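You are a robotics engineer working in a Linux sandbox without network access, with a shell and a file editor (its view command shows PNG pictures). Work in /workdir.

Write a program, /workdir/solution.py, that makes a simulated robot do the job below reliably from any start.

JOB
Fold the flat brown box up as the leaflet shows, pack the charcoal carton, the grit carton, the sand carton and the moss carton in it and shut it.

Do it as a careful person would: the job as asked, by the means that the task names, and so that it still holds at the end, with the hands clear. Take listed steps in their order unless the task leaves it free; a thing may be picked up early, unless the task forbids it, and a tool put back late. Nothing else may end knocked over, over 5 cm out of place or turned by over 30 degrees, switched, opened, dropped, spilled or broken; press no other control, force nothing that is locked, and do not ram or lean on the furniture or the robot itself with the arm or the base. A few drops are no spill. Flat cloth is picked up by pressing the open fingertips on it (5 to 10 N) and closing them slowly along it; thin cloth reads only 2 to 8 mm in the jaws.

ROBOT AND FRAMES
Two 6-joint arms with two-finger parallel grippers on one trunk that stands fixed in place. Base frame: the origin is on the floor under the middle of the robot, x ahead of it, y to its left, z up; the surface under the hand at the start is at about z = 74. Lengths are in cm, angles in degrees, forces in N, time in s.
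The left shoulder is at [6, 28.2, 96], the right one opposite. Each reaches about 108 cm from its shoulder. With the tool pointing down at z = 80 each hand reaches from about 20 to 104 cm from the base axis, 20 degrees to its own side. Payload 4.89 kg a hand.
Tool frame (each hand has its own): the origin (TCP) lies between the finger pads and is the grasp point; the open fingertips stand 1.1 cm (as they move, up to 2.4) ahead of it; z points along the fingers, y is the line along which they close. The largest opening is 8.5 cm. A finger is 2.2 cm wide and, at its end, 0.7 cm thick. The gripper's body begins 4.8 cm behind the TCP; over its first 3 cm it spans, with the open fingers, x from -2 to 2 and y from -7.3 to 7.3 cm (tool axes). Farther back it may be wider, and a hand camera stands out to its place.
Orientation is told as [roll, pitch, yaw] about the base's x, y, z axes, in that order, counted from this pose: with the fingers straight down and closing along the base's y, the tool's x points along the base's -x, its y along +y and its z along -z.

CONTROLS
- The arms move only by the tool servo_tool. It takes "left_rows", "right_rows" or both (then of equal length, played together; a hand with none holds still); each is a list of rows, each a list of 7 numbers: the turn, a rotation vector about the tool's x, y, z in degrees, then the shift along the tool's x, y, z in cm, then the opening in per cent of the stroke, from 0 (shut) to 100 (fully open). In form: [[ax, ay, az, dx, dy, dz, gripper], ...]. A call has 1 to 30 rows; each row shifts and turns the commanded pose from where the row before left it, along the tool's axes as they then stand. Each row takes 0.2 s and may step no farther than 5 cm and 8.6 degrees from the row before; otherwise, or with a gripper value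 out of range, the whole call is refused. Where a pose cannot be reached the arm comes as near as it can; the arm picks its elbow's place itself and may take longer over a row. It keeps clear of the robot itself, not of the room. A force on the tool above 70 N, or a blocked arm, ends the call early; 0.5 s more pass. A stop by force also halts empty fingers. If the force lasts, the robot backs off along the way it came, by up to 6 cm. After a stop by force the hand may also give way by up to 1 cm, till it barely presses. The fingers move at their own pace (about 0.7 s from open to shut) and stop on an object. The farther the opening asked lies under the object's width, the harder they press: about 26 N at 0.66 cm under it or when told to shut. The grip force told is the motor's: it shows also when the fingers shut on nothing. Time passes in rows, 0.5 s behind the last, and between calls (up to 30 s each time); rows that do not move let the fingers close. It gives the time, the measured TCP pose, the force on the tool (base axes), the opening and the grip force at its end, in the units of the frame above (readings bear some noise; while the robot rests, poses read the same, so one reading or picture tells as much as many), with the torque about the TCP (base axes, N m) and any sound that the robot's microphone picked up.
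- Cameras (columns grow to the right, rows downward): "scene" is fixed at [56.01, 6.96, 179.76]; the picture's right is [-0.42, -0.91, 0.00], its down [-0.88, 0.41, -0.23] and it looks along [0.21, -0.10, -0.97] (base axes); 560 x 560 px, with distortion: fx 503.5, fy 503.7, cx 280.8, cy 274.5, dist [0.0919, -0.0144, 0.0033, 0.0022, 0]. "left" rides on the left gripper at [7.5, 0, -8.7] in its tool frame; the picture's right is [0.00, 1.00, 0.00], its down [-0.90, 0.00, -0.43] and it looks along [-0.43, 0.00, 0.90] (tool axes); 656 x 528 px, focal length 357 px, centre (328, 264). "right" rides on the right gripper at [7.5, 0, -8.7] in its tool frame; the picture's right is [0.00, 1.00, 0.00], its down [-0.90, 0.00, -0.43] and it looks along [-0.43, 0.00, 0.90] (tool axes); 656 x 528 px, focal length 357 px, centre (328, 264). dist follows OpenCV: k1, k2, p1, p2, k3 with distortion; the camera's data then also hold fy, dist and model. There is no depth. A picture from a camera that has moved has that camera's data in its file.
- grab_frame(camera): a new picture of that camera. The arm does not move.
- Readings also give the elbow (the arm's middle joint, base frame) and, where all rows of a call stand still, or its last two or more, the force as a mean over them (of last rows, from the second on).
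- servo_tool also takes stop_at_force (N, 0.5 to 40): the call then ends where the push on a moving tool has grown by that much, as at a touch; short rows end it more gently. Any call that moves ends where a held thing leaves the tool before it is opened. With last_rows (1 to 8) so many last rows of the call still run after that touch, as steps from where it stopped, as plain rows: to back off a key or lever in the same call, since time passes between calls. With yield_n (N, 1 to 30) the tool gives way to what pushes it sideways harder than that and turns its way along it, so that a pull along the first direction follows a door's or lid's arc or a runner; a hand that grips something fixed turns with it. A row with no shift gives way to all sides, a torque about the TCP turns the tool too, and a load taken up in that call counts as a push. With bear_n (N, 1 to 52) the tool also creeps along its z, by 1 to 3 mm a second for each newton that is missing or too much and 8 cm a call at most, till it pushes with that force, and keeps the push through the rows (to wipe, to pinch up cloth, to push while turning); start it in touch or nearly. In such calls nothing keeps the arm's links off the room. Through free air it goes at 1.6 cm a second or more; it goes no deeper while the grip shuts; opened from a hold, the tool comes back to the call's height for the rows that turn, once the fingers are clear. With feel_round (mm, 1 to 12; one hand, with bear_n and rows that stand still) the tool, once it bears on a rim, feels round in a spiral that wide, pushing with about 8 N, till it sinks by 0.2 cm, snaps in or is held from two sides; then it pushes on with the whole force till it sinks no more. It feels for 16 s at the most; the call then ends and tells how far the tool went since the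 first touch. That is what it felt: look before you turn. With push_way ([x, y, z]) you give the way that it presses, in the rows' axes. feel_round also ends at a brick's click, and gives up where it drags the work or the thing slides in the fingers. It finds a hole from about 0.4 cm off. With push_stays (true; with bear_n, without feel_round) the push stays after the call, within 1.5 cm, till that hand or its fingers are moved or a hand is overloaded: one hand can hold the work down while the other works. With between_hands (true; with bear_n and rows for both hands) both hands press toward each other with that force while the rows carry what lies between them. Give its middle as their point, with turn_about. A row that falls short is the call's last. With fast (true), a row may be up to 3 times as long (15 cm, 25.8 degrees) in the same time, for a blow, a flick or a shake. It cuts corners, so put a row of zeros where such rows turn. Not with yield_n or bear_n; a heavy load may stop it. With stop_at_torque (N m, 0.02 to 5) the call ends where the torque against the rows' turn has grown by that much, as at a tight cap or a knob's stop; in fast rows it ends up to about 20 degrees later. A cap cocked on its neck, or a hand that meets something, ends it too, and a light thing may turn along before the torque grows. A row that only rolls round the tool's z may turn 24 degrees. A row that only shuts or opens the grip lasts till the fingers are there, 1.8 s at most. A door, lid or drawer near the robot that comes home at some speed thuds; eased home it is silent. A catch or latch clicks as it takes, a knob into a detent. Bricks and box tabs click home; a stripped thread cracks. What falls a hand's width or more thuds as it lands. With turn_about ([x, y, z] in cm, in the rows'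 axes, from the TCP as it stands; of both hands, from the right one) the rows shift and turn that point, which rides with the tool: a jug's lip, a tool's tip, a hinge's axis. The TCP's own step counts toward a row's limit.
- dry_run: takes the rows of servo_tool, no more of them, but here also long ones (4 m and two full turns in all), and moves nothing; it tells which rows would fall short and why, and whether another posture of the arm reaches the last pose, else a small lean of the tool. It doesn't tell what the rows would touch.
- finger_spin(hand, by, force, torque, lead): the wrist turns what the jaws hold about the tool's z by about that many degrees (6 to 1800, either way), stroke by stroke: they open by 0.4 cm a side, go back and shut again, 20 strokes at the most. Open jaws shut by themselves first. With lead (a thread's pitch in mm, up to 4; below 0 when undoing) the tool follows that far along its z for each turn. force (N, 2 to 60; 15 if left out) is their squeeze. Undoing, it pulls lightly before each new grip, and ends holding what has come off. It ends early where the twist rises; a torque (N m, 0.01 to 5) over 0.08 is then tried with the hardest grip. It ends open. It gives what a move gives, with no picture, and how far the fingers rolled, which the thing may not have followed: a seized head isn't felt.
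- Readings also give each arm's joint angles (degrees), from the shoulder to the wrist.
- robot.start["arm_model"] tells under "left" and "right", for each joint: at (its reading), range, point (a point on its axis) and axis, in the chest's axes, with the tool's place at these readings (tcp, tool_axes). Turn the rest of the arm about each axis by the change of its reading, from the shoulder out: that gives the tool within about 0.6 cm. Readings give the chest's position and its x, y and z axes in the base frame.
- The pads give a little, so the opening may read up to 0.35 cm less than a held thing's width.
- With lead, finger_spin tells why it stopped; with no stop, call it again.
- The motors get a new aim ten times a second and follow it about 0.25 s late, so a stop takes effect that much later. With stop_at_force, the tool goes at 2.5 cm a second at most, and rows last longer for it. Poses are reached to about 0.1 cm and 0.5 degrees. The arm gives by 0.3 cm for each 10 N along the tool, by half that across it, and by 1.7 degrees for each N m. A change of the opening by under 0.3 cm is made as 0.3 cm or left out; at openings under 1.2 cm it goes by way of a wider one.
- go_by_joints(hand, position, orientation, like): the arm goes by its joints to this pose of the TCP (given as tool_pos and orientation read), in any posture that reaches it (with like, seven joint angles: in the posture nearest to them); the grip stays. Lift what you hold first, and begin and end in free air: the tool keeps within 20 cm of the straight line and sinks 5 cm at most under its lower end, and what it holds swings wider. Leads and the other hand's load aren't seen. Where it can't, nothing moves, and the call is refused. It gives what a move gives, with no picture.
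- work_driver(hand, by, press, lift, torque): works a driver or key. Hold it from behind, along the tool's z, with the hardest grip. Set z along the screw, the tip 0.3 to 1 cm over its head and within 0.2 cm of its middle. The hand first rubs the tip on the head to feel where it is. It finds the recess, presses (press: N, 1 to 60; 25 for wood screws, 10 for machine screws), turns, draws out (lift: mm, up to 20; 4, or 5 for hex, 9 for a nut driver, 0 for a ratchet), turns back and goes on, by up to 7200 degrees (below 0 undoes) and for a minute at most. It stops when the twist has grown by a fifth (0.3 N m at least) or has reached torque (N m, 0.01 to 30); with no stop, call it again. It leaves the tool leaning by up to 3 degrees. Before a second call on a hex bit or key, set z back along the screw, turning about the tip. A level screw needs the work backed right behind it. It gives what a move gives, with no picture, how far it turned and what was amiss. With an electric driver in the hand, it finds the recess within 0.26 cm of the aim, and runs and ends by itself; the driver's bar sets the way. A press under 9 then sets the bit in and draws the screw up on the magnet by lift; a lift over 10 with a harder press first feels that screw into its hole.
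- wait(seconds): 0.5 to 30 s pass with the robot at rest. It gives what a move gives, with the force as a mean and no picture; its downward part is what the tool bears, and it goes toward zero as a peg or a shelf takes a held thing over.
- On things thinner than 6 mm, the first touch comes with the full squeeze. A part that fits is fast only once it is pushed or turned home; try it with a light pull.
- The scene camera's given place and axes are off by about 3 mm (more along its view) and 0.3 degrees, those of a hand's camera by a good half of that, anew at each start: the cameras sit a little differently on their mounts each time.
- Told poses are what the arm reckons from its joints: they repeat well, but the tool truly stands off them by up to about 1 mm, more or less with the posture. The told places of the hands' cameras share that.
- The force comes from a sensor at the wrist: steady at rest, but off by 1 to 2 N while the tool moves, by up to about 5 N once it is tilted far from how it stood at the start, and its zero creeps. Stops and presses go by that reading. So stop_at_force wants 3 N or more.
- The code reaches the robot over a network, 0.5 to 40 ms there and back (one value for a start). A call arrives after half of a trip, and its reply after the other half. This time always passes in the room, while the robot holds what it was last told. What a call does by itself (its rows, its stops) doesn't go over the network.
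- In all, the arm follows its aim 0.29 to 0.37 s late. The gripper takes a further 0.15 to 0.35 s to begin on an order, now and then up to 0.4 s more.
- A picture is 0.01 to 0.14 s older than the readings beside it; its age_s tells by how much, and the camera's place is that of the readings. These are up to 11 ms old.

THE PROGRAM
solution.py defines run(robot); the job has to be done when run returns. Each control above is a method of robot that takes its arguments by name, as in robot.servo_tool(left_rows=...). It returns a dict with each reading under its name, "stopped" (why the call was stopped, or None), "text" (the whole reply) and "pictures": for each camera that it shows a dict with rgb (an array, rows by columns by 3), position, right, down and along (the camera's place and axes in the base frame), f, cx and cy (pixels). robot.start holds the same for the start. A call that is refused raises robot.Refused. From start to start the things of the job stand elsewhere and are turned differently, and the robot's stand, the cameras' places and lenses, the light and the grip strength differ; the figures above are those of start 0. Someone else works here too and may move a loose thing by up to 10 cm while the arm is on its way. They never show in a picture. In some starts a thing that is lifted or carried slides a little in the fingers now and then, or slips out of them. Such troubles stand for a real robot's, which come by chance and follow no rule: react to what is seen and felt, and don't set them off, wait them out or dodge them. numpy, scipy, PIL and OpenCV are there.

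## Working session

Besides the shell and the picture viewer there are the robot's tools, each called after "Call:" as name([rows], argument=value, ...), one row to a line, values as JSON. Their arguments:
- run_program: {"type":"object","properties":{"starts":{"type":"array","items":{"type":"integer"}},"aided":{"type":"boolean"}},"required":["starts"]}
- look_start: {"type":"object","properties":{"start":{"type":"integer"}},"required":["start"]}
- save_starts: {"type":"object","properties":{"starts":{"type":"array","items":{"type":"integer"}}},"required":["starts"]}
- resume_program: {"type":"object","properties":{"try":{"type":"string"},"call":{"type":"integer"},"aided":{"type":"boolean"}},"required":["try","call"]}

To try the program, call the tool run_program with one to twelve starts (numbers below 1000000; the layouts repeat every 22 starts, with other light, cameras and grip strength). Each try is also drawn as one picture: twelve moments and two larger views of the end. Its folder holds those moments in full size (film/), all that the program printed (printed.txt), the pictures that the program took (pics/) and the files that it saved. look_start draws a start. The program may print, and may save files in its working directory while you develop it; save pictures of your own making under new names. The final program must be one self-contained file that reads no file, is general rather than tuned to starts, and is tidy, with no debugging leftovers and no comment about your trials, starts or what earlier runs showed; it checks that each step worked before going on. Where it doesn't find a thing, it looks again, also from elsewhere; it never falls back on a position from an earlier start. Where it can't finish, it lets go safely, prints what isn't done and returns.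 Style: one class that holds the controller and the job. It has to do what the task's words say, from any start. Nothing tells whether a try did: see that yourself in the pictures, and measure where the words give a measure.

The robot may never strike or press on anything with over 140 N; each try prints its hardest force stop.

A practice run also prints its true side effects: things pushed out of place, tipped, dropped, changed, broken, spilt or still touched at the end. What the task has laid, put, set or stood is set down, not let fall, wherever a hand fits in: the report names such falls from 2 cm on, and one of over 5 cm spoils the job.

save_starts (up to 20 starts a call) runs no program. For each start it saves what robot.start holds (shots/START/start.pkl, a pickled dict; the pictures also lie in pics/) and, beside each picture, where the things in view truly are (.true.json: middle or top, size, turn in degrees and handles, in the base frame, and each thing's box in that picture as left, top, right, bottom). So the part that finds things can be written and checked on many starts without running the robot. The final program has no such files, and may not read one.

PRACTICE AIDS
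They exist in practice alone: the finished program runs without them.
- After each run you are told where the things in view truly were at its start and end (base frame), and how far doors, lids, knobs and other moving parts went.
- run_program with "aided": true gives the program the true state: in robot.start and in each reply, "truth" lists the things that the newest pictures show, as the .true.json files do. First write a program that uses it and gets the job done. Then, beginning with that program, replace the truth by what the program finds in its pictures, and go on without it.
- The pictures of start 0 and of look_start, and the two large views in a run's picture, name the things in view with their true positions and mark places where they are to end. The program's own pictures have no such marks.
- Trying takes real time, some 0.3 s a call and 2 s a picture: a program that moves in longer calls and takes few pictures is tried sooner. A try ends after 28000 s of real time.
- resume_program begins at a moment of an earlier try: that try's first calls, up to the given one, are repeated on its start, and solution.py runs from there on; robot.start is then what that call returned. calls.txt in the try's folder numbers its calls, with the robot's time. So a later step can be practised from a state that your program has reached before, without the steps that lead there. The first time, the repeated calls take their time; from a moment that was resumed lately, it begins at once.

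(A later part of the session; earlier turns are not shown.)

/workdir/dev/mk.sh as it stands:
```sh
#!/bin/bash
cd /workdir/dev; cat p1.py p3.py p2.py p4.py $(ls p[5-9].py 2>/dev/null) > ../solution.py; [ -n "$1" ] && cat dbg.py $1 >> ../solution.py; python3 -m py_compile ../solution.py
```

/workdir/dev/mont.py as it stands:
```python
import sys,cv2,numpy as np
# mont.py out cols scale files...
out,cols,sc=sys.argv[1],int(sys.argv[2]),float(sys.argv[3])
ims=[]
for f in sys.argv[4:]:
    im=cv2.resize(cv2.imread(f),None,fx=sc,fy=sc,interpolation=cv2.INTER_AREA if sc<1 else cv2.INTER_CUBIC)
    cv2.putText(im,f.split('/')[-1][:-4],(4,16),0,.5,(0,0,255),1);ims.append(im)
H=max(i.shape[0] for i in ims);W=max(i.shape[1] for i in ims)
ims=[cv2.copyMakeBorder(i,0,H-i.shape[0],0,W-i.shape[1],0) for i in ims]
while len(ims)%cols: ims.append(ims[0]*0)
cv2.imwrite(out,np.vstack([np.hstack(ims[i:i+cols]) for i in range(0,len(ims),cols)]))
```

```bash
cd /workdir/runs; for d in 121_*; do echo "== $d"; grep -E "lock_tabs|PRINT|stopped in.*force" $d/log.txt | sed -E 's/[a-z_0-9]*:?[0-9]+>//g' | cut -c1-150; grep -A12 "heard: click" $d/log.txt | grep -m1 "WT=" | sed -E 's/[LR][BF]E=[0-9.]+ //g'; done
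```

```text
== 121_start2201
84 t=191 lift_off:260 r [-0.01 -3.46  7.23] F[-1.   0.   1.5] w0.0 
85 t=193 lock_tabs:1105 l [-4.48  8.32  1.87] F[-0.3  0.1 -0.9] w0.93 
86 t=195 lock_tabs:1106 r [5.58 8.94 8.14] F[0.2 0.7 0.7] w0.0 
87 t=198 lock_tabs:1107 r [5.61 8.97 6.22] F[-6.2 -0.3 28.8] w0.0  heard: click, click
88 t=200 lock_tabs:1108 l [-4.57  8.35  1.87] F[-0.1  0.6 -0.3] w2.95 
89 t=201 lock_tabs:1109 r [5.58 8.96 8.08] F[-0.5  0.6  0.9] w0.0 
154 t=341 set_down:755 l [ 3.26 -3.81  1.17] F[-0.3  0.3  0.2] w4.35 stopped in row 15 (left hand): the force on the tool changed by as much as was as
167 t=365 set_down:755 l [-3.3  -3.72  0.91] F[ 0.   0.7 -0.4] w4.4 stopped in row 15 (left hand): the force on the tool changed by as much as was ask
180 t=390 set_down:755 l [3.25 3.27 0.89] F[-0.7 -0.1  0.5] w4.4 stopped in row 15 (left hand): the force on the tool changed by as much as was asked;
208 t=440 set_down:755 l [-3.29  3.26  2.42] F[-0.5  0.1 -0.7] w4.33 stopped in row 14 (left hand): the force on the tool changed by as much as was as
PRINT The box is folded, packed and shut.
  BOX True [69.49 -7.    0.02] true [69.6, -7.0, 74.1] 0 tilt 0 FW=89.5 IW=87.2 LS=90.4 RS=90.3 WT=92.1
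== 121_start2204
89 t=200 lift_off:260 r [ 0.22 -3.41  7.05] F[ 1.6  1.9 -1.8] w0.0 
90 t=203 lock_tabs:1105 l [-4.47  8.37  1.92] F[-0.3  0.   0.9] w0.92 
91 t=204 lock_tabs:1106 r [5.51 9.05 8.11] F[ 1.   1.5 -0.8] w0.0 
92 t=207 lock_tabs:1107 r [5.55 9.04 6.22] F[-7.3  0.7 28.7] w0.0 
93 t=210 lock_tabs:1108 l [-4.47  8.37  1.79] F[-0.4  0.4  0.7] w3.04 
94 t=212 lock_tabs:1109 r [5.51 9.   8.12] F[ 1.4  1.9 -1.5] w0.0 
173 t=378 set_down:755 r [-3.31 -3.84  1.48] F[1.3 1.2 0. ] w4.39 stopped in row 15 (right hand): the force on the tool changed by as much as was aske
187 t=404 set_down:755 l [3.28 3.19 0.94] F[-0.7 -0.4  1.3] w4.39 stopped in row 15 (left hand): the force on the tool changed by as much as was asked
200 t=428 set_down:755 l [13.27 19.6   1.07] F[-1.3  0.   1.8] w6.08 stopped in row 7 (left hand): the force on the tool changed by as much as was ask
213 t=452 set_down:755 l [-3.27  3.24  0.98] F[-1.   0.1  1.4] w4.32 stopped in row 15 (left hand): the force on the tool changed by as much as was as
PRINT The box is folded, packed and shut.
  == true [74.5, -19.0, 74.1] 1 tilt 0 FW=89.6 IW=99.3 LS=90.4 RS=90.4 WT=81.1
== 121_start2207
17 t=28 set_down:755 l [-2.33 29.28  0.76] F[ 0.3 -0.4  1.9] w4.31 stopped in row 7 (left hand): the force on the tool changed by as much as was asked
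102 t=228 lift_off:260 r [ 0.05 -3.44  7.06] F[-0.2  0.5 -1. ] w0.0 
103 t=231 lock_tabs:1105 l [-4.42  8.28  1.77] F[-0.6 -0.5 -0.4] w0.92 
104 t=233 lock_tabs:1106 r [5.49 8.96 8.1 ] F[ 0.9 -0.1 -0.7] w0.0 
105 t=235 lock_tabs:1107 r [5.53 8.92 6.15] F[-6.4 -1.5 28. ] w0.0 
106 t=239 lock_tabs:1108 l [-4.4   8.35  1.68] F[-0.5 -0.3  0.2] w3.05  heard: click, click
107 t=240 lock_tabs:1109 r [5.51 8.92 8.03] F[ 0.7 -0.5 -1. ] w0.0 
172 t=382 set_down:755 l [ 3.06 -3.73  0.86] F[-0.4  0.   0.4] w4.31 stopped in row 15 (left hand): the force on the tool changed by as much as was as
185 t=408 set_down:755 l [-3.33 -3.81  1.03] F[-0.9  0.1  1.1] w4.4 stopped in row 15 (left hand): the force on the tool changed by as much as was ask
198 t=429 set_down:755 l [13.05 18.36  0.96] F[-1.1  0.4  1. ] w6.19 stopped in row 7 (left hand): the force on the tool changed by as much as was ask
211 t=453 set_down:755 l [3.32 3.33 1.05] F[-1.1 -0.1  0.8] w4.4 stopped in row 15 (left hand): the force on the tool changed by as much as was asked;
224 t=478 set_down:755 l [-3.24  3.21  1.04] F[-0.9 -0.3  0.4] w4.31 stopped in row 15 (left hand): the force on the tool changed by as much as was as
PRINT The box is folded, packed and shut.
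  BOX True [74.41 -8.65  0.09] true [74.5, -8.7, 74.1] 0 tilt 0 FW=89.5 IW=85.9 LS=90.1 RS=90.1 WT=93.4
== 121_start2208
90 t=210 lift_off:260 r [-0.04 -3.49  7.12] F[-2.6 -1.7 -1.6] w0.0 
91 t=212 lock_tabs:1105 l [-4.47  8.39  1.79] F[ 0.2 -1.1 -1.2] w0.91 
92 t=214 lock_tabs:1106 r [5.5  9.06 8.02] F[-0.8 -2.4  0.2] w0.0 
93 t=216 lock_tabs:1107 r [5.6  9.09 6.26] F[-6.  -2.4 27.9] w0.0 
94 t=219 lock_tabs:1108 l [-4.49  8.38  1.7 ] F[ 0.1  0.5 -0.4] w3.04  heard: click, click
95 t=221 lock_tabs:1109 r [5.53 9.02 8.07] F[-2.  -1.7 -0.4] w0.0 
160 t=363 set_down:755 l [ 3.41 -3.84  0.99] F[ 0.1 -0.7  0.7] w4.31 stopped in row 15 (left hand): the force on the tool changed by as much as was as
184 t=406 set_down:755 l [-3.32 -3.87  1.06] F[-0.3 -1.1  1.6] w4.41 stopped in row 15 (left hand): the force on the tool changed by as much as was as
197 t=432 set_down:755 l [3.34 3.29 1.32] F[-0.8 -1.   0. ] w4.41 stopped in row 15 (left hand): the force on the tool changed by as much as was asked
210 t=458 set_down:755 l [-3.32  3.28  1.  ] F[ 0.2 -1.   1.3] w4.31 stopped in row 15 (left hand): the force on the tool changed by as much as was as
PRINT The box is folded, packed and shut.
  BOX True [69.72  5.9   0.26] true [69.7, 5.9, 74.2] 0 tilt 0 FW=89.5 IW=88.3 LS=90.4 RS=90.3 WT=90.9
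== 121_start2213
90 t=198 lift_off:260 r [ 0.12 -3.42  7.26] F[ 1.1 -0.4 -1.3] w0.0 
91 t=200 lock_tabs:1105 l [-4.41  8.32  1.75] F[ 0.5  0.3 -0.9] w0.92 
92 t=202 lock_tabs:1106 r [5.57 9.04 8.12] F[ 0.7 -0.7 -0.4] w0.0 
93 t=204 lock_tabs:1107 r [5.6  8.98 6.25] F[-7.8 -1.9 31.4] w0.0  heard: click, click
94 t=208 lock_tabs:1108 l [-4.44  8.37  1.59] F[0.7 0.5 0.2] w3.04 
95 t=209 lock_tabs:1109 r [5.55 9.02 8.08] F[ 0.7 -0.4 -0.7] w0.0 
172 t=363 set_down:755 l [ 3.31 -3.82  0.98] F[0.7 0.4 0.5] w4.32 stopped in row 15 (left hand): the force on the tool changed by as much as was asked
185 t=388 set_down:755 l [-3.31 -3.79  1.04] F[0.6 0.4 0.7] w4.44 stopped in row 15 (left hand): the force on the tool changed by as much as was asked
198 t=413 set_down:755 l [3.25 3.29 1.27] F[1.1 0.9 1.9] w4.39 stopped in row 15 (left hand): the force on the tool changed by as much as was asked; t
211 t=437 set_down:755 l [-3.31  3.27  1.  ] F[0.5 0.3 0.9] w4.32 stopped in row 15 (left hand): the force on the tool changed by as much as was asked
PRINT The box is folded, packed and shut.
  BOX True [69.47 -6.87  0.57] true [69.6, -6.9, 74.1] 0 tilt 0 FW=89.5 IW=85.8 LS=90.4 RS=90.4 WT=93.4
== 121_start2217
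89 t=198 lift_off:260 r [-0.17 -3.47  7.21] F[1.6 1.4 0. ] w0.0 
90 t=200 lock_tabs:1105 l [-4.5   8.27  1.93] F[-0.4 -0.1 -1.1] w0.91 
91 t=202 lock_tabs:1106 r [5.59 9.05 8.09] F[1.4 1.1 1.2] w0.0 
92 t=205 lock_tabs:1107 r [5.63 9.06 6.29] F[-4.8  0.9 30.8] w0.0 
93 t=208 lock_tabs:1108 l [-4.43  8.32  1.81] F[-0.2 -0.4 -0.2] w3.05  heard: click, click
94 t=209 lock_tabs:1109 r [5.58 9.03 8.1 ] F[1.7 1.4 0.6] w0.0 
160 t=351 set_down:755 l [ 3.19 -3.81  1.13] F[-0.6 -0.1  0.9] w4.32 stopped in row 15 (left hand): the force on the tool changed by as much as was as
173 t=374 set_down:755 l [-3.29 -3.8   1.28] F[-0.5 -0.4  0.8] w4.39 stopped in row 15 (left hand): the force on the tool changed by as much as was as
198 t=418 set_down:755 l [3.35 3.26 0.96] F[-0.8 -0.1  0.2] w4.39 stopped in row 15 (left hand): the force on the tool changed by as much as was asked
211 t=444 set_down:755 l [-3.4   3.26  1.28] F[ 0.8 -0.1  0.3] w4.27 stopped in row 15 (left hand): the force on the tool changed by as much as was as
PRINT The box is folded, packed and shut.
  BOX True [69.38 -0.6  -0.05] true [69.4, -0.5, 74.1] 0 tilt 0 FW=89.5 IW=86.8 LS=90.2 RS=90.1 WT=92.4
```

```bash
cd /workdir/runs; grep -n "heard" 121_start2204/log.txt | sed -E 's/[a-z_0-9]*:?[0-9]+>//g' | cut -c1-170; grep -E "^(15[4-9]|16[0-2]) " 121_start2204/log.txt | sed -E 's/[a-z_0-9]*:?[0-9]+>//g' | cut -c1-130; echo; grep -E "^(18[7-9]|19[0-9]|20[0-9]|210) " 121_start2201/log.txt | sed -E 's/[a-z_0-9]*:?[0-9]+>//g' | cut -c1-150; cd ../dev; python3 mont.py a.png 3 0.6 $(for d in ../runs/121_*; do ls $d/pics/*_left.png | tail -3 | head -1; done)
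```

```text
86:87 t=198 roll_front_wall:1093 l [-4.52  8.22  1.76] F[-0.3 -2.4  0.4] w0.92 pin[-3  4 35]  heard: click, click
155 t=343 pick:747 l [ 4.68 17.55  3.51] F[-0.3 -0.3  1.3] w6.24 
156 t=345 pick:748 l [ 4.72 17.55  0.97] F[-0.5  0.1  1. ] w6.24 
157 t=346 pick:750 l [ 4.72 17.55  0.61] F[-0.5  0.1  1.3] w4.36 
158 t=349 carry:780 l [ 2.86 -3.51  7.91] F[-0.6  0.8  0.1] w4.36 
159 t=352 set_down:755 l [ 2.89 -3.49  0.92] F[-0.6  0.   3.4] w4.36 
160 t=354 let_go:815 l [ 2.93 -3.53  0.96] F[-0.4  0.6  0.7] w5.43 
161 t=355 let_go:817 l [ 2.95 -3.54  7.89] F[-0.6  0.4  0.3] w5.43 
162 t=359 survey:602 l [-1.17 20.01 38.81] F[-0.5  0.   0.8] w8.52 r [ -1.26 -26.11  38.94] F[0.3 0.5 0.1] w8.48 

187 t=401 shift_carton:824 l [ 4.23 33.97 38.97] F[-0.6 -0.3 -0.2] w8.53 
188 t=405 pick:740 r [24.72  7.9   9.69] F[-0.9 -0.6  0.3] w8.0 
190 t=406 pick:747 r [29.9  11.2   4.25] F[-1.5 -1.4 -0.3] w8.0 
191 t=408 pick:748 r [29.9  11.2   1.79] F[-0.7 -0.8  0.2] w8.0 
192 t=409 pick:750 r [30.21 11.4   1.36] F[-0.6 -0.9  1.2] w6.15 
193 t=412 carry:780 r [16.73 -0.12  4.71] F[-0.7 -1.  -0.3] w6.15 
194 t=414 set_down:755 r [16.74 -0.19  1.34] F[ 0.2 -0.3  2.3] w6.12 
195 t=416 let_go:815 r [16.53 -0.26  1.51] F[-1.1 -0.6  0.5] w7.25 
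196 t=417 let_go:817 r [16.55 -0.23  8.45] F[-0.6 -0.8 -0.5] w7.25 
197 t=420 shift_carton:834 r [  3.88 -26.15  38.54] F[ 0.8 -0.  -0.3] w7.25 
198 t=422 survey:602 l [ 4.15 19.97 38.92] F[-0.5  0.1 -0.6] w8.53 r [  3.88 -26.18  38.96] F[ 0.9  0.1 -0.4] w8.53 
202 t=428 pick:740 l [16.02  1.62 11.19] F[-0.9  0.1 -0.3] w6.25 
204 t=429 pick:747 l [16.81  0.12  3.81] F[-0.4  0.3 -0.6] w6.25 
205 t=431 pick:748 l [16.8   0.14  1.36] F[-0.6  0.2 -0.1] w6.25 
206 t=433 pick:750 l [16.81  0.1   1.  ] F[-0.3  0.8  0.8] w4.33 
207 t=436 carry:780 l [-3.29  3.28  8.21] F[-0.5  0.5 -1.1] w4.33 
208 t=440 set_down:755 l [-3.29  3.26  2.42] F[-0.5  0.1 -0.7] w4.33 stopped in row 14 (left hand): the force on the tool changed by as much as was as
209 t=441 let_go:815 l [-3.28  3.28  2.67] F[-0.5  0.2 -0.9] w5.45 
210 t=442 let_go:817 l [-3.27  3.29  9.66] F[-0.7  0.4 -1.3] w5.45 
```

View /workdir/dev/a.png

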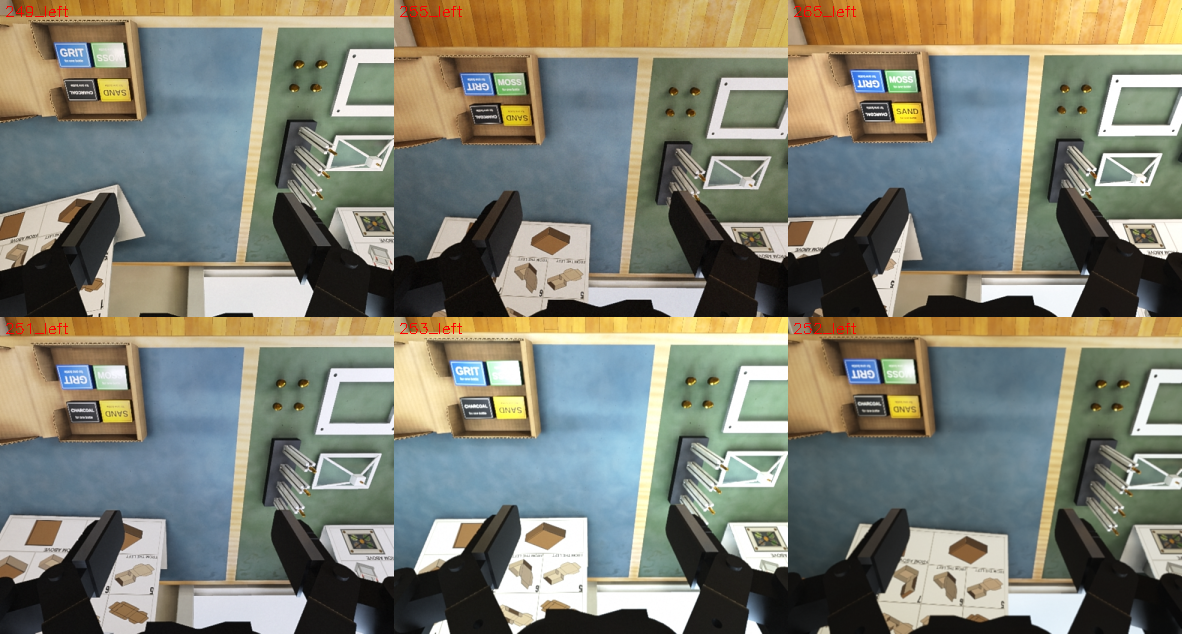

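```bash
cd /workdir/dev; mkdir -p bak18; cp p?.py bak18/; cat p5.py
```

```text
    # ------------------------------------------------------------------ handling cartons

    def in_box(self, place):
        return bool(abs(self.to_box(vec(*place[:2]))[:2]).max() < 8.65)

    def fills(self, place, slot):
        """Whether a carton at a place lies within a slot of the box."""
        return (abs(self.to_box(placed(CARTON_SOLID, place))[:, :2] - slot) <= (3.2, 3.8)).all()

    def free_slot(self, name):
        """The place that a carton is to have in the box."""
        slot = next(slot for slot in SLOTS if not any(self.fills(place, slot) for place in self.other_cartons(name)))
        return np.array([*placed(vec(*slot), self.box)[:2], self.box[2] + 90])

    def room(self, solids):
        """Each cell's distance from the nearest of the solids."""
        return cv2.distanceTransform(1 - self.footprint(solids), cv2.DIST_L2, 5) * CELL

    def grasp_position(self, place, axes, span):
        """Where the TCP is while the fingers hold a carton that lies at a place. With no span they rest on its top."""
        point = vec(*place[:2], TABLE + 0.7 + 1.1 * abs(axes[2, 0]) + CARD * self.in_box(place))
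        if not span:
            point += vec(*-1.3 * axes[:2, 2], CARTON[2])
        return point - axes[:, 2] * self.tip_length(span)

    def can_work(self, grasp, place, twist=0):
        """Whether a hand reaches a carton so, with its wrist in range and off the lid and the things by the mat."""
        hand, axes, span = grasp
        yaw, axes = heading(axes) + twist, turn(UP, twist) @ axes
        position = self.grasp_position(place, axes, span)
        parts = [(position + axes @ point, radius) for point, radius in HAND_PARTS]
        parts.append((self.forearm_end(hand, position, axes) + vec(0, 2), 4.5))
        return (abs(yaw) < 156
                and min(self.spare_reach(hand, position + rise * UP, axes) for rise in (0, 3)) > 1.1
                and all(z - r > TABLE + 2.8 for (_, _, z), r in parts)
                and all(np.hypot(max(self.mat_left + 10 - y, 0), max(z - TABLE - 16, 0)) > r + 1.3
                        for (_, y, z), r in parts)
                and (hand == "left" or place[1] < self.box[1] + 18 and axes[2, 2] < -cos(45)))

    def grasps(self, name, caught=False):
        """The ways to take a carton, each as its cost and (hand, axes, span between the fingers).

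        One that has got caught on something is taken above the tops of the others.
        """
        place = self.cartons[name]
        walls = [placed(s, self.box) for s in self.panels(self.creases).values() if s[:, 2].min() < 3 < s[:, 2].max()]
        room = self.room(walls + [placed(CARTON_SOLID, p) for p in self.other_cartons(name) if not caught])
        options = []
        for hand, quarter, lean in product(HANDS, range(4), range(-48, 49, 2)):
            yaw, span = wrap(place[2] + 90 * quarter), CARTON[1 - quarter % 2]
            axes = tool(yaw, lean, (cos(yaw), sin(yaw)))
            if self.can_work((hand, axes, span), place):
                jaws = placed(block((-1.3, 0, 1.3), np.linspace(-1, 1, 13) * (span / 2 + 1.7)), (*place[:2], yaw))
                gap = self.sample(room, (jaws[None, :, 1::-1] - GRID[0, 0, ::-1]) / CELL).min()
                cost = abs(lean) + abs(yaw) / 20 + 25 * (quarter % 2) + 12 * (hand == "right") + 200 * max(0, 0.5 - gap)
                options.append((cost, (hand, axes, span)))
        return sorted(options, key=lambda option: option[0]) or [(0, self.fingertip_grasp(name))]

    def fingertip_grasp(self, name):
        """A way to put the shut fingertips on a carton that lies too far off to be gripped."""
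        for lean, hand, way, yaw in product(range(20, 61, 3), HANDS, range(150, 281, 5), (90, -90, 120, -120, 150)):
            grasp = hand, tool(yaw, lean, (cos(way), sin(way))), 0
            if self.can_work(grasp, self.cartons[name]):
                return grasp
        raise RuntimeError(f"the {name} carton is out of reach")

    def other_cartons(self, name):
        return [place for other, place in self.cartons.items() if other != name]

    def pick(self, name, hand, axes, span):
        """Check from close by that a carton is still there, and grip it. Tells whether it is held."""
        place, opening = self.cartons[name], span + 1.8
        hover = self.within_reach(hand, self.grasp_position(place, axes, span) - 10 * axes[:, 2], axes)
        self.go(hand, self.over(hand, (hover, axes, opening), 18) + STAY)
        seen = self.fit_carton(self.look(hand)[0], place)
        if seen is None or apart(seen[0], place) > 1.5:
            return False
        self.cartons[name] = seen[0]
        axes = turn(UP, seen[0][2] - place[2]) @ axes
        position = self.grasp_position(seen[0], axes, span)
        self.go(hand, [(position + (5.5 if self.in_box(place) else 2.5) * UP, axes, None)])
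        if not self.move(**{hand: [(position, None, None)]}, step=0.5, stop_at_force=7):
            return False
        self.move(**{hand: [(None, None, span - 1.0)] + STAY})
        return abs(self.width(hand) - span + 0.1) < 0.4

    def set_down(self, hand, height):
        """Lower a held carton till it touches something. Tells whether the tool came down to that height."""
        self.move(**{hand: [(vec(*self.aim[hand][0][:2], height - 0.15), None, None)]}, step=0.5, stop_at_force=4)
        return self.pose(hand)[0][2] < height + 1.3

    def still_held(self, name, hand, width, axes):
        """Whether a carton that was gripped so is still in the fingers. If not, notes where it slipped out."""
        if self.width(hand) > width - 0.6:
            return True
        position, now = self.pose(hand)
        yaw = self.cartons[name][2] + heading(now) - heading(axes)
        self.cartons[name], self.stray = vec(*position[:2], yaw), name
        return False

    def carry(self, name, hand, span, goal):
        """Take a held carton to a goal, no higher than it has to be; if it cannot be set down there, bring it back."""
        place, (start, axes) = self.cartons[name], self.aim[hand]
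        twist = goal[2] - place[2]
        gate = end = self.grasp_position(goal, turn(UP, twist) @ axes, span)
        if self.in_box(goal) and not self.in_box(place):
            gate = end + (vec(0, 11) if hand == "left" else vec(8, 0))
        track = np.vstack([np.linspace(start, gate, int(max(apart(start, gate) / 3, abs(twist) / 8)) + 2),
                           np.linspace(gate, end, 5)[1:]])
        twists = np.minimum(np.arange(len(track)) / (len(track) - 5), 1) * twist
        rises = np.interp(abs(self.to_box(track)[:, :2]).max(1), (14.5, 16), (7, 3.2))
        way = [(self.within_reach(hand, p + rise * UP, turn(UP, by) @ axes), turn(UP, by) @ axes, None)
               for p, rise, by in zip(track, rises, twists)]
        down = self.move(**{hand: way}) and self.set_down(hand, end[2])
        if self.still_held(name, hand, span, axes) and not down:
            self.go(hand, self.over(hand, (start + 3 * UP, axes, None), 7.5))
            self.set_down(hand, start[2])

    def drag(self, hand, axes, place, goal):
        """Slide a carton part of the way to a goal, with the shut fingertips pressed on its top."""
        start = self.grasp_position(place, axes, 0)
        end = start + vec(*(goal - place)[:2]) * min(1, 5 / apart(goal, place))
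        self.go(hand, self.over(hand, (start + 0.5 * UP, axes, 0.0), 18) + STAY)
        self.bear(hand, STAY * 4 + [(end, None, None)], 10)
        self.lift_off(hand)

    def lay_flat(self, name, hand, axes, span, goal):
        """Take a caught carton by its upper part and set it down so tilted that it cannot stay on edge."""
        place = self.cartons[name]
        start = self.grasp_position(place, axes, span) + 1.8 * UP
        self.go(hand, self.over(hand, (self.within_reach(hand, start + 5.5 * UP, axes), axes, span + 2.3), 18))
        self.move(**{hand: [(start, None, None)]}, step=0.5, stop_at_force=7)
        self.move(**{hand: [(None, None, 1.0)] + STAY})
        width, yaw = self.width(hand), heading(axes) + goal[2] - place[2]
        if width < CARTON[2] - 0.4:
            return
        way = yaw + 90 * (width < CARTON[2] + 1)
        tilted = max((tool(yaw, lean, (cos(way), sin(way))) for lean in (34, -34)),
                     key=lambda tilt: min(2, self.spare_reach(hand, self.grasp_position(goal, tilt, span), tilt))
                     + self.can_work((hand, tilt, span), goal))
        end = self.grasp_position(goal, tilted, span)
        self.move(3, **{hand: self.over(hand, (end + 3 * UP, tilted, None), 9)})
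        if self.still_held(name, hand, width, axes):
            self.set_down(hand, end[2])
            self.cartons[name] = goal

    def let_go(self, hand):
        """Open the fingers a little and lift them away."""
        self.move(**{hand: [(None, None, min(STROKE, max(self.opening[hand], self.width(hand) + 1.1)))] + STAY})
        position, axes = self.aim[hand]
        self.go(hand, [(position + 3 * UP, None, None), (self.within_reach(hand, position + 7 * UP, axes), None, None)])

    def shift_carton(self, name, grasp, goal, caught=False):
        """Try once to move a carton. The next look tells where it ended."""
        hand, axes, span = grasp
        lookout = self.aim["right"]
        if hand == "right":
            self.go("left", [(self.aim["left"][0] + vec(0, 14), None, None)])
        if not span:
            self.drag(hand, axes, self.cartons[name], goal)
        elif caught:
            self.lay_flat(name, hand, axes, span, goal)
        elif self.pick(name, hand, axes, span):
            self.stray = None
            self.carry(name, hand, span, goal)
        self.let_go(hand)
        if hand == "right":
            self.go(hand, self.over(hand, (*lookout, None), 14))

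    def free_spot(self, name, grasp, keep_clear):
        """The nearest place on the mat for a carton that is clear of everything and within easy reach."""
        place, shoulder = self.cartons[name], SHOULDER[grasp[0]]
        x, y = GRID[..., 0], GRID[..., 1]
        margin = np.minimum.reduce([self.room(keep_clear) - 5, x - self.mat_near - 3.5, self.mat_left - 1 - y,
                                    self.room([placed(CARTON_SOLID, p) for p in self.other_cartons(name)]) - 6])
        cost = np.hypot(x - place[0], y - place[1]) + 30 * np.maximum(-margin, 0)
        cost[np.hypot(x - shoulder[0], y - shoulder[1]) > 88] = np.inf
        for cell, twist in product(np.argsort(cost, None)[:5000:20], (0, 30, -30)):
            spot = np.array([x.flat[cell], y.flat[cell], place[2] + twist])
            if margin.flat[cell] > -1.8 and self.can_work(grasp, spot, twist):
                return spot
        raise RuntimeError(f"there is no room to put the {name} carton aside")

    def rescue(self, name):
        """Look from close by for a carton that may have got caught, and lay it aside. Tells whether it was seen."""
        lookout, self.stray = self.aim["left"], name
        self.go("left", [(self.within_reach("left", vec(*self.cartons[name][:2], 104), tool(0)), None, None)] + STAY)
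        place = self.spot_colour(self.look("left")[0], name)
        self.go("left", [(*lookout, None)])
        if place is None:
            return False
        spot = self.to_box(vec(*place[:2]))[:2]
        if abs(spot).max() < 10.5:
            # The fingers have to go down beside the wall, not on it.
            beyond = abs(spot) - 8.4
            spot = np.sign(spot) * (8.4 + np.sign(beyond) * np.maximum(abs(beyond), 2.1))
        self.cartons[name] = vec(*placed(vec(*spot), self.box)[:2], place[2])
        _, grasp = self.grasps(name, caught=True)[0]
        goal = self.free_spot(name, grasp, [placed(block((-14, 14), (-35, 12)), self.box)])
        self.shift_carton(name, grasp, goal, caught=True)
        return True

    def clear_bench(self):
        """Put aside the cartons that lie where the blank and the fingers are going."""
        for _ in range(10):
            blank = self.panels({}).values()
            swept = [placed(s, p) for p in np.linspace(self.box, self.bench, 12) for s in blank]
            swept += [placed(s, self.bench) for s in FINGER_ROOM]
            cover = self.footprint(swept)
            in_way = [name for name, place in self.cartons.items()
                      if (cover & self.footprint([placed(CARTON_SOLID, place)])).sum() > 12]
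            if not in_way:
                return
            name = max(in_way, key=lambda n: self.cartons[n][1])
            _, grasp = self.grasps(name)[0]
            self.shift_carton(name, grasp, self.free_spot(name, grasp, swept))
            self.find_things()
        raise RuntimeError("the cartons could not be moved out of the blank's way")

    def plan_packing(self, name):
        """The grasp and the goal of a carton's next move: its place in the box, or a handier spot outside."""
        place, slot, options = self.cartons[name], self.free_slot(name), self.grasps(name)
        (least, easiest), twist = options[0], wrap(slot[2] - place[2], 180)
        for (cost, grasp), by in product(options, (twist, wrap(twist + 180))):
            _, axes, span = grasp
            if cost < least + 40 and span == CARTON[1] and axes[2, 2] < -cos(21) and self.can_work(grasp, slot, by):
                return grasp, np.array([*slot[:2], place[2] + by])
        return easiest, self.free_spot(name, easiest, [placed(block((-12, 12), (-35, 12)), self.box)])

    def unpacked(self):
        """The cartons to move next: those amiss in the box, the last one in first, or else those outside it."""
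        names = [name for name, place in self.cartons.items()
                 if name == self.stray or not any(self.fills(place, slot) for slot in SLOTS)]
        return [name for name in names[::-1] if self.in_box(self.cartons[name])] or names

    def pack(self):
        """Lay the cartons in the box, two by two, and look after each move whether they lie right."""
        moves = dict.fromkeys(CARTON_COLOUR, 0)
        self.find_things()
        while self.unpacked():
            name = self.unpacked()[0]
            if moves[name] == 8:
                raise RuntimeError(f"the {name} carton could not be laid in the box")
            before = self.cartons[name]
            self.shift_carton(name, *self.plan_packing(name))
            self.find_things(max(0, moves[name] - 2))
            moves[name] += 1
            if name in self.unpacked() and apart(before, self.cartons[name]) < 1.5 and self.rescue(name):
                self.find_things()
```

```bash
cd /workdir/dev; ./mk.sh; cp ../solution.py final_v5.py; awk 'length>120' ../solution.py | wc -l; wc -l ../solution.py; grep -n "truth\|pickle\|open(\|log(" ../solution.py; python3 -m pyflakes ../solution.py 2>&1 | head
```

```text
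0
1247 ../solution.py
301:        red, green, blue = np.moveaxis(np.log(rgb), -1, 0)
504:        shade = np.log(20 + self.sample(picture["smooth"][..., 0], self.project(picture, placed(lines, self.box))[0]))
533:        patch = np.log(20 + self.sample(picture["smooth"], pixels))
python3.13: No module named pyflakes
```

Call:
run_program(starts=[3300,3301,3302,3303,3304,3305,3306,3307,3308,3309,3310])

```text
start 3300: the program ran to its end; ended at 495 s after 235 calls; force stops 0; side effects: none; picture: runs/122_start3300/film.png
truly, at the start (base frame, cm): flat brown box middle [81.8, -15.7, 74.2], turned -174.0 degrees; charcoal carton middle [79.8, 17.4, 75.0], turned 56.0 degrees; flat brown box inside top [81.8, -15.8, 74.3], turned -174.0 degrees; grit carton middle [97.6, 10.4, 75.0], turned -100.0 degrees; sand carton middle [80.7, 7.9, 75.0], turned 39.0 degrees; moss carton middle [68.8, 11.4, 75.0], turned 173.0 degrees; corner post middle [81.8, 36.5, 81.9], turned -90.0 degrees; finial middle [68.2, 33.4, 75.4], turned -90.0 degrees; finial middle [72.8, 33.4, 75.4], turned -90.0 degrees; corner post middle [86.4, 36.5, 81.9], turned -90.0 degrees; finial middle [68.2, 38.0, 75.4], turned -90.0 degrees; finial middle [72.8, 38.0, 75.4], turned -90.0 degrees; flat brown box right side middle [70.5, -16.8, 74.2], turned to -0.0 degrees (shut 90.0, open 0.0); corner post middle [91.0, 36.5, 81.9], turned -90.0 degrees; flat brown box right back ear middle [71.7, -28.0, 74.2], turned to -0.0 degrees (shut 90.0, open 0.0); flat brown box right front ear middle [69.4, -5.6, 74.2], turned to 0.0 degrees (shut 90.0, open 0.0)
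truly, at the end (base frame, cm): flat brown box middle [70.0, -8.8, 74.1], turned 180.0 degrees; flat brown box lid middle [70.0, -9.5, 79.6], turned to 91.3 degrees (shut 90.0, open 0.0); flat brown box wall top middle [70.1, -0.5, 79.4], turned to 91.7 degrees (shut 90.0, open 0.0); flat brown box right lid wing middle [61.9, -9.1, 77.6], turned to 90.8 degrees (shut 90.0, open 0.0); flat brown box right side middle [61.4, -8.8, 76.8], turned to 89.8 degrees (shut 90.0, open 0.0); flat brown box lid flap middle [70.0, -1.3, 77.6], turned to 88.3 degrees (shut 90.0, open 0.0); flat brown box back wall middle [70.0, -17.6, 76.8], turned to 87.5 degrees (shut 90.0, open 0.0); flat brown box right back ear middle [64.3, -17.2, 76.8], turned to 89.5 degrees (shut 90.0, open 0.0); flat brown box left lid wing middle [78.2, -9.2, 77.6], turned to 91.6 degrees (shut 90.0, open 0.0); flat brown box inner wall middle [70.1, -0.9, 76.8], turned to 87.5 degrees (shut 90.0, open 0.0); flat brown box front wall middle [70.1, -0.1, 76.8], turned to 89.5 degrees (shut 90.0, open 0.0); flat brown box right front ear middle [64.3, -0.5, 76.8], turned to 89.6 degrees (shut 90.0, open 0.0); flat brown box left side middle [78.7, -8.8, 76.8], turned to 90.1 degrees (shut 90.0, open 0.0)
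truly, parts that move: flat brown box right side turns from 90 (shut) to 0 (open) degrees: -0 at the start, -0.3 to 161.2 on the way, 89.8 at the end; flat brown box right back ear turns from 90 (shut) to 0 (open) degrees: -0 at the start, -78.9 to 166.7 on the way, 89.5 at the end; flat brown box right front ear turns from 90 (shut) to 0 (open) degrees: 0 at the start, -44 to 165.6 on the way, 89.6 at the end; flat brown box right lid wing turns from 90 (shut) to 0 (open) degrees: -0 at the start, -0.1 to 169.7 on the way, 90.8 at the end; flat brown box lid turns from 90 (shut) to 0 (open) degrees: 0.1 at the start, -2.2 to 91.7 on the way, 91.3 at the end; flat brown box inner wall turns from 90 (shut) to 0 (open) degrees: 0 at the start, 0 to 99.6 on the way, 87.5 at the end; flat brown box back wall turns from 90 (shut) to 0 (open) degrees: -0.1 at the start, -0.6 to 90.7 on the way, 87.5 at the end; flat brown box wall top turns from 90 (shut) to 0 (open) degrees: -0 at the start, -0 to 97.8 on the way, 91.7 at the end
The box is folded, packed and shut.

start 3301: the program ran to its end; ended at 529 s after 254 calls; force stops 0; side effects: none; picture: runs/122_start3301/film.png
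truly, at the start (base frame, cm): flat brown box middle [73.1, -14.1, 74.1], turned -170.0 degrees; charcoal carton middle [69.2, 13.2, 75.0], turned -4.0 degrees; flat brown box inside top [73.1, -14.2, 74.3], turned -170.0 degrees; grit carton middle [81.9, 13.0, 75.0], turned 149.0 degrees; sand carton middle [68.2, 25.5, 75.0], turned -3.0 degrees; moss carton middle [100.3, 4.1, 75.0], turned -60.0 degrees; flat brown box back wall middle [75.0, -25.2, 74.1], turned to -0.0 degrees (shut 90.0, open 0.0); flat brown box right back ear middle [63.9, -27.1, 74.1], turned to 0.0 degrees (shut 90.0, open 0.0); flat brown box right side middle [61.9, -16.0, 74.1], turned to 0.0 degrees (shut 90.0, open 0.0); flat brown box lid middle [76.9, -35.9, 74.1], turned to 0.0 degrees (shut 90.0, open 0.0); flat brown box right lid wing middle [66.8, -38.0, 74.1], turned to 0.0 degrees (shut 90.0, open 0.0); flat brown box left back ear middle [86.2, -23.2, 74.1], turned to 0.0 degrees (shut 90.0, open 0.0); flat brown box left side middle [84.3, -12.1, 74.1], turned to 0.0 degrees (shut 90.0, open 0.0); flat brown box front wall middle [71.2, -2.9, 74.1], turned to -0.0 degrees (shut 90.0, open 0.0); flat brown box left lid wing middle [87.0, -34.5, 74.1], turned to 0.0 degrees (shut 90.0, open 0.0); flat brown box right front ear middle [60.0, -4.9, 74.1], turned to -0.0 degrees (shut 90.0, open 0.0)
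truly, at the end (base frame, cm): flat brown box middle [69.8, -7.4, 74.1], turned 180.0 degrees; flat brown box lid middle [69.8, -8.1, 79.7], turned to 91.0 degrees (shut 90.0, open 0.0); flat brown box wall top middle [69.8, 1.0, 79.5], turned to 89.7 degrees (shut 90.0, open 0.0); flat brown box right lid wing middle [61.6, -7.7, 77.6], turned to 89.9 degrees (shut 90.0, open 0.0); flat brown box right side middle [61.2, -7.4, 76.8], turned to 89.5 degrees (shut 90.0, open 0.0); flat brown box lid flap middle [69.8, 0.1, 77.7], turned to 88.5 degrees (shut 90.0, open 0.0); flat brown box back wall middle [69.8, -16.2, 76.8], turned to 87.5 degrees (shut 90.0, open 0.0); flat brown box right back ear middle [64.1, -15.7, 76.8], turned to 89.5 degrees (shut 90.0, open 0.0); flat brown box left lid wing middle [78.0, -7.7, 77.6], turned to 91.5 degrees (shut 90.0, open 0.0); flat brown box inner wall middle [69.8, 0.6, 76.8], turned to 89.6 degrees (shut 90.0, open 0.0); flat brown box front wall middle [69.8, 1.3, 76.8], turned to 89.5 degrees (shut 90.0, open 0.0); flat brown box right front ear middle [64.1, 1.0, 76.8], turned to 89.6 degrees (shut 90.0, open 0.0); flat brown box left side middle [78.5, -7.4, 76.8], turned to 89.6 degrees (shut 90.0, open 0.0); leaflet middle [112.3, -25.7, 87.3], turned -74.0 degrees
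truly, parts that move: flat brown box back wall turns from 90 (shut) to 0 (open) degrees: -0 at the start, -0.5 to 90.8 on the way, 87.5 at the end; flat brown box right back ear turns from 90 (shut) to 0 (open) degrees: 0 at the start, -78.9 to 164.2 on the way, 89.5 at the end; flat brown box right side turns from 90 (shut) to 0 (open) degrees: 0 at the start, -0.5 to 161.3 on the way, 89.5 at the end; flat brown box lid turns from 90 (shut) to 0 (open) degrees: 0 at the start, -2.2 to 91.4 on the way, 91 at the end; flat brown box right lid wing turns from 90 (shut) to 0 (open) degrees: 0 at the start, 0 to 167.1 on the way, 89.9 at the end; flat brown box left back ear turns from 90 (shut) to 0 (open) degrees: 0 at the start, -78.7 to 166.6 on the way, 88.2 at the end; flat brown box left side turns from 90 (shut) to 0 (open) degrees: 0 at the start, 0 to 161.1 on the way, 89.6 at the end; flat brown box front wall turns from 90 (shut) to 0 (open) degrees: -0 at the start, -0.1 to 90.8 on the way, 89.5 at the end
The box is folded, packed and shut.

start 3302: the program ran to its end; ended at 505 s after 244 calls; force stops 0; side effects: none; picture: runs/122_start3302/film.png
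truly, at the start (base frame, cm): flat brown box middle [75.2, -25.1, 74.1], turned 150.0 degrees; charcoal carton middle [87.4, 7.6, 75.0], turned 84.0 degrees; flat brown box inside top [75.2, -25.3, 74.3], turned 150.0 degrees; grit carton middle [66.8, 1.7, 75.0], turned 25.0 degrees; sand carton middle [98.0, -3.0, 75.0], turned -178.0 degrees; moss carton middle [97.1, 10.0, 75.0], turned -1.0 degrees; flat brown box right back ear middle [59.8, -29.3, 74.1], turned to 0.0 degrees (shut 90.0, open 0.0); flat brown box right lid wing middle [55.2, -39.5, 74.1], turned to 0.0 degrees (shut 90.0, open 0.0); flat brown box right side middle [65.4, -19.5, 74.1], turned to -0.0 degrees (shut 90.0, open 0.0); flat brown box back wall middle [69.6, -34.9, 74.1], turned to -0.0 degrees (shut 90.0, open 0.0); flat brown box lid middle [64.2, -44.3, 74.1], turned to -0.0 degrees (shut 90.0, open 0.0); finial middle [68.2, 23.4, 75.4], turned -90.0 degrees; flat brown box lid flap middle [59.1, -53.3, 74.1], turned to 0.0 degrees (shut 90.0, open 0.0); finial middle [68.2, 28.0, 75.4], turned -90.0 degrees; flat brown box right front ear middle [71.0, -9.7, 74.1], turned to -0.0 degrees (shut 90.0, open 0.0); flat brown box left back ear middle [79.4, -40.5, 74.1], turned to 0.0 degrees (shut 90.0, open 0.0)
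truly, at the end (base frame, cm): flat brown box middle [70.0, -12.4, 74.1], turned -180.0 degrees; flat brown box lid middle [70.0, -13.2, 79.6], turned to 91.5 degrees (shut 90.0, open 0.0); flat brown box wall top middle [70.0, -4.1, 79.5], turned to 89.1 degrees (shut 90.0, open 0.0); flat brown box right lid wing middle [61.8, -12.8, 77.5], turned to 90.4 degrees (shut 90.0, open 0.0); flat brown box right side middle [61.4, -12.5, 76.8], turned to 90.3 degrees (shut 90.0, open 0.0); flat brown box lid flap middle [70.0, -4.9, 77.5], turned to 88.1 degrees (shut 90.0, open 0.0); flat brown box back wall middle [70.0, -21.2, 76.8], turned to 87.5 degrees (shut 90.0, open 0.0); flat brown box right back ear middle [64.3, -20.8, 76.8], turned to 89.5 degrees (shut 90.0, open 0.0); flat brown box left lid wing middle [78.2, -12.8, 77.5], turned to 91.4 degrees (shut 90.0, open 0.0); flat brown box inner wall middle [70.0, -4.5, 76.8], turned to 90.1 degrees (shut 90.0, open 0.0); flat brown box front wall middle [70.0, -3.8, 76.8], turned to 89.5 degrees (shut 90.0, open 0.0); flat brown box right front ear middle [64.3, -4.1, 76.8], turned to 89.6 degrees (shut 90.0, open 0.0); flat brown box left side middle [78.6, -12.4, 76.8], turned to 90.3 degrees (shut 90.0, open 0.0); corner post middle [81.8, 26.5, 81.9], turned -90.0 degrees
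truly, parts that move: flat brown box right back ear turns from 90 (shut) to 0 (open) degrees: 0 at the start, -78.9 to 165.4 on the way, 89.5 at the end; flat brown box right lid wing turns from 90 (shut) to 0 (open) degrees: 0 at the start, 0 to 168.2 on the way, 90.4 at the end; flat brown box right side turns from 90 (shut) to 0 (open) degrees: -0 at the start, -0.3 to 161.4 on the way, 90.3 at the end; flat brown box back wall turns from 90 (shut) to 0 (open) degrees: -0 at the start, -0.7 to 90.8 on the way, 87.5 at the end; flat brown box lid turns from 90 (shut) to 0 (open) degrees: -0 at the start, -1.8 to 91.9 on the way, 91.5 at the end; flat brown box lid flap turns from 90 (shut) to 0 (open) degrees: 0 at the start, 0 to 153.4 on the way, 88.1 at the end; flat brown box right front ear turns from 90 (shut) to 0 (open) degrees: -0 at the start, -78.9 to 164.4 on the way, 89.6 at the end; flat brown box left back ear turns from 90 (shut) to 0 (open) degrees: 0 at the start, -78.9 to 168.4 on the way, 89.1 at the end
The box is folded, packed and shut.

start 3303: the program ran to its end; ended at 525 s after 248 calls; force stops 0; side effects: none; picture: runs/122_start3303/film.png
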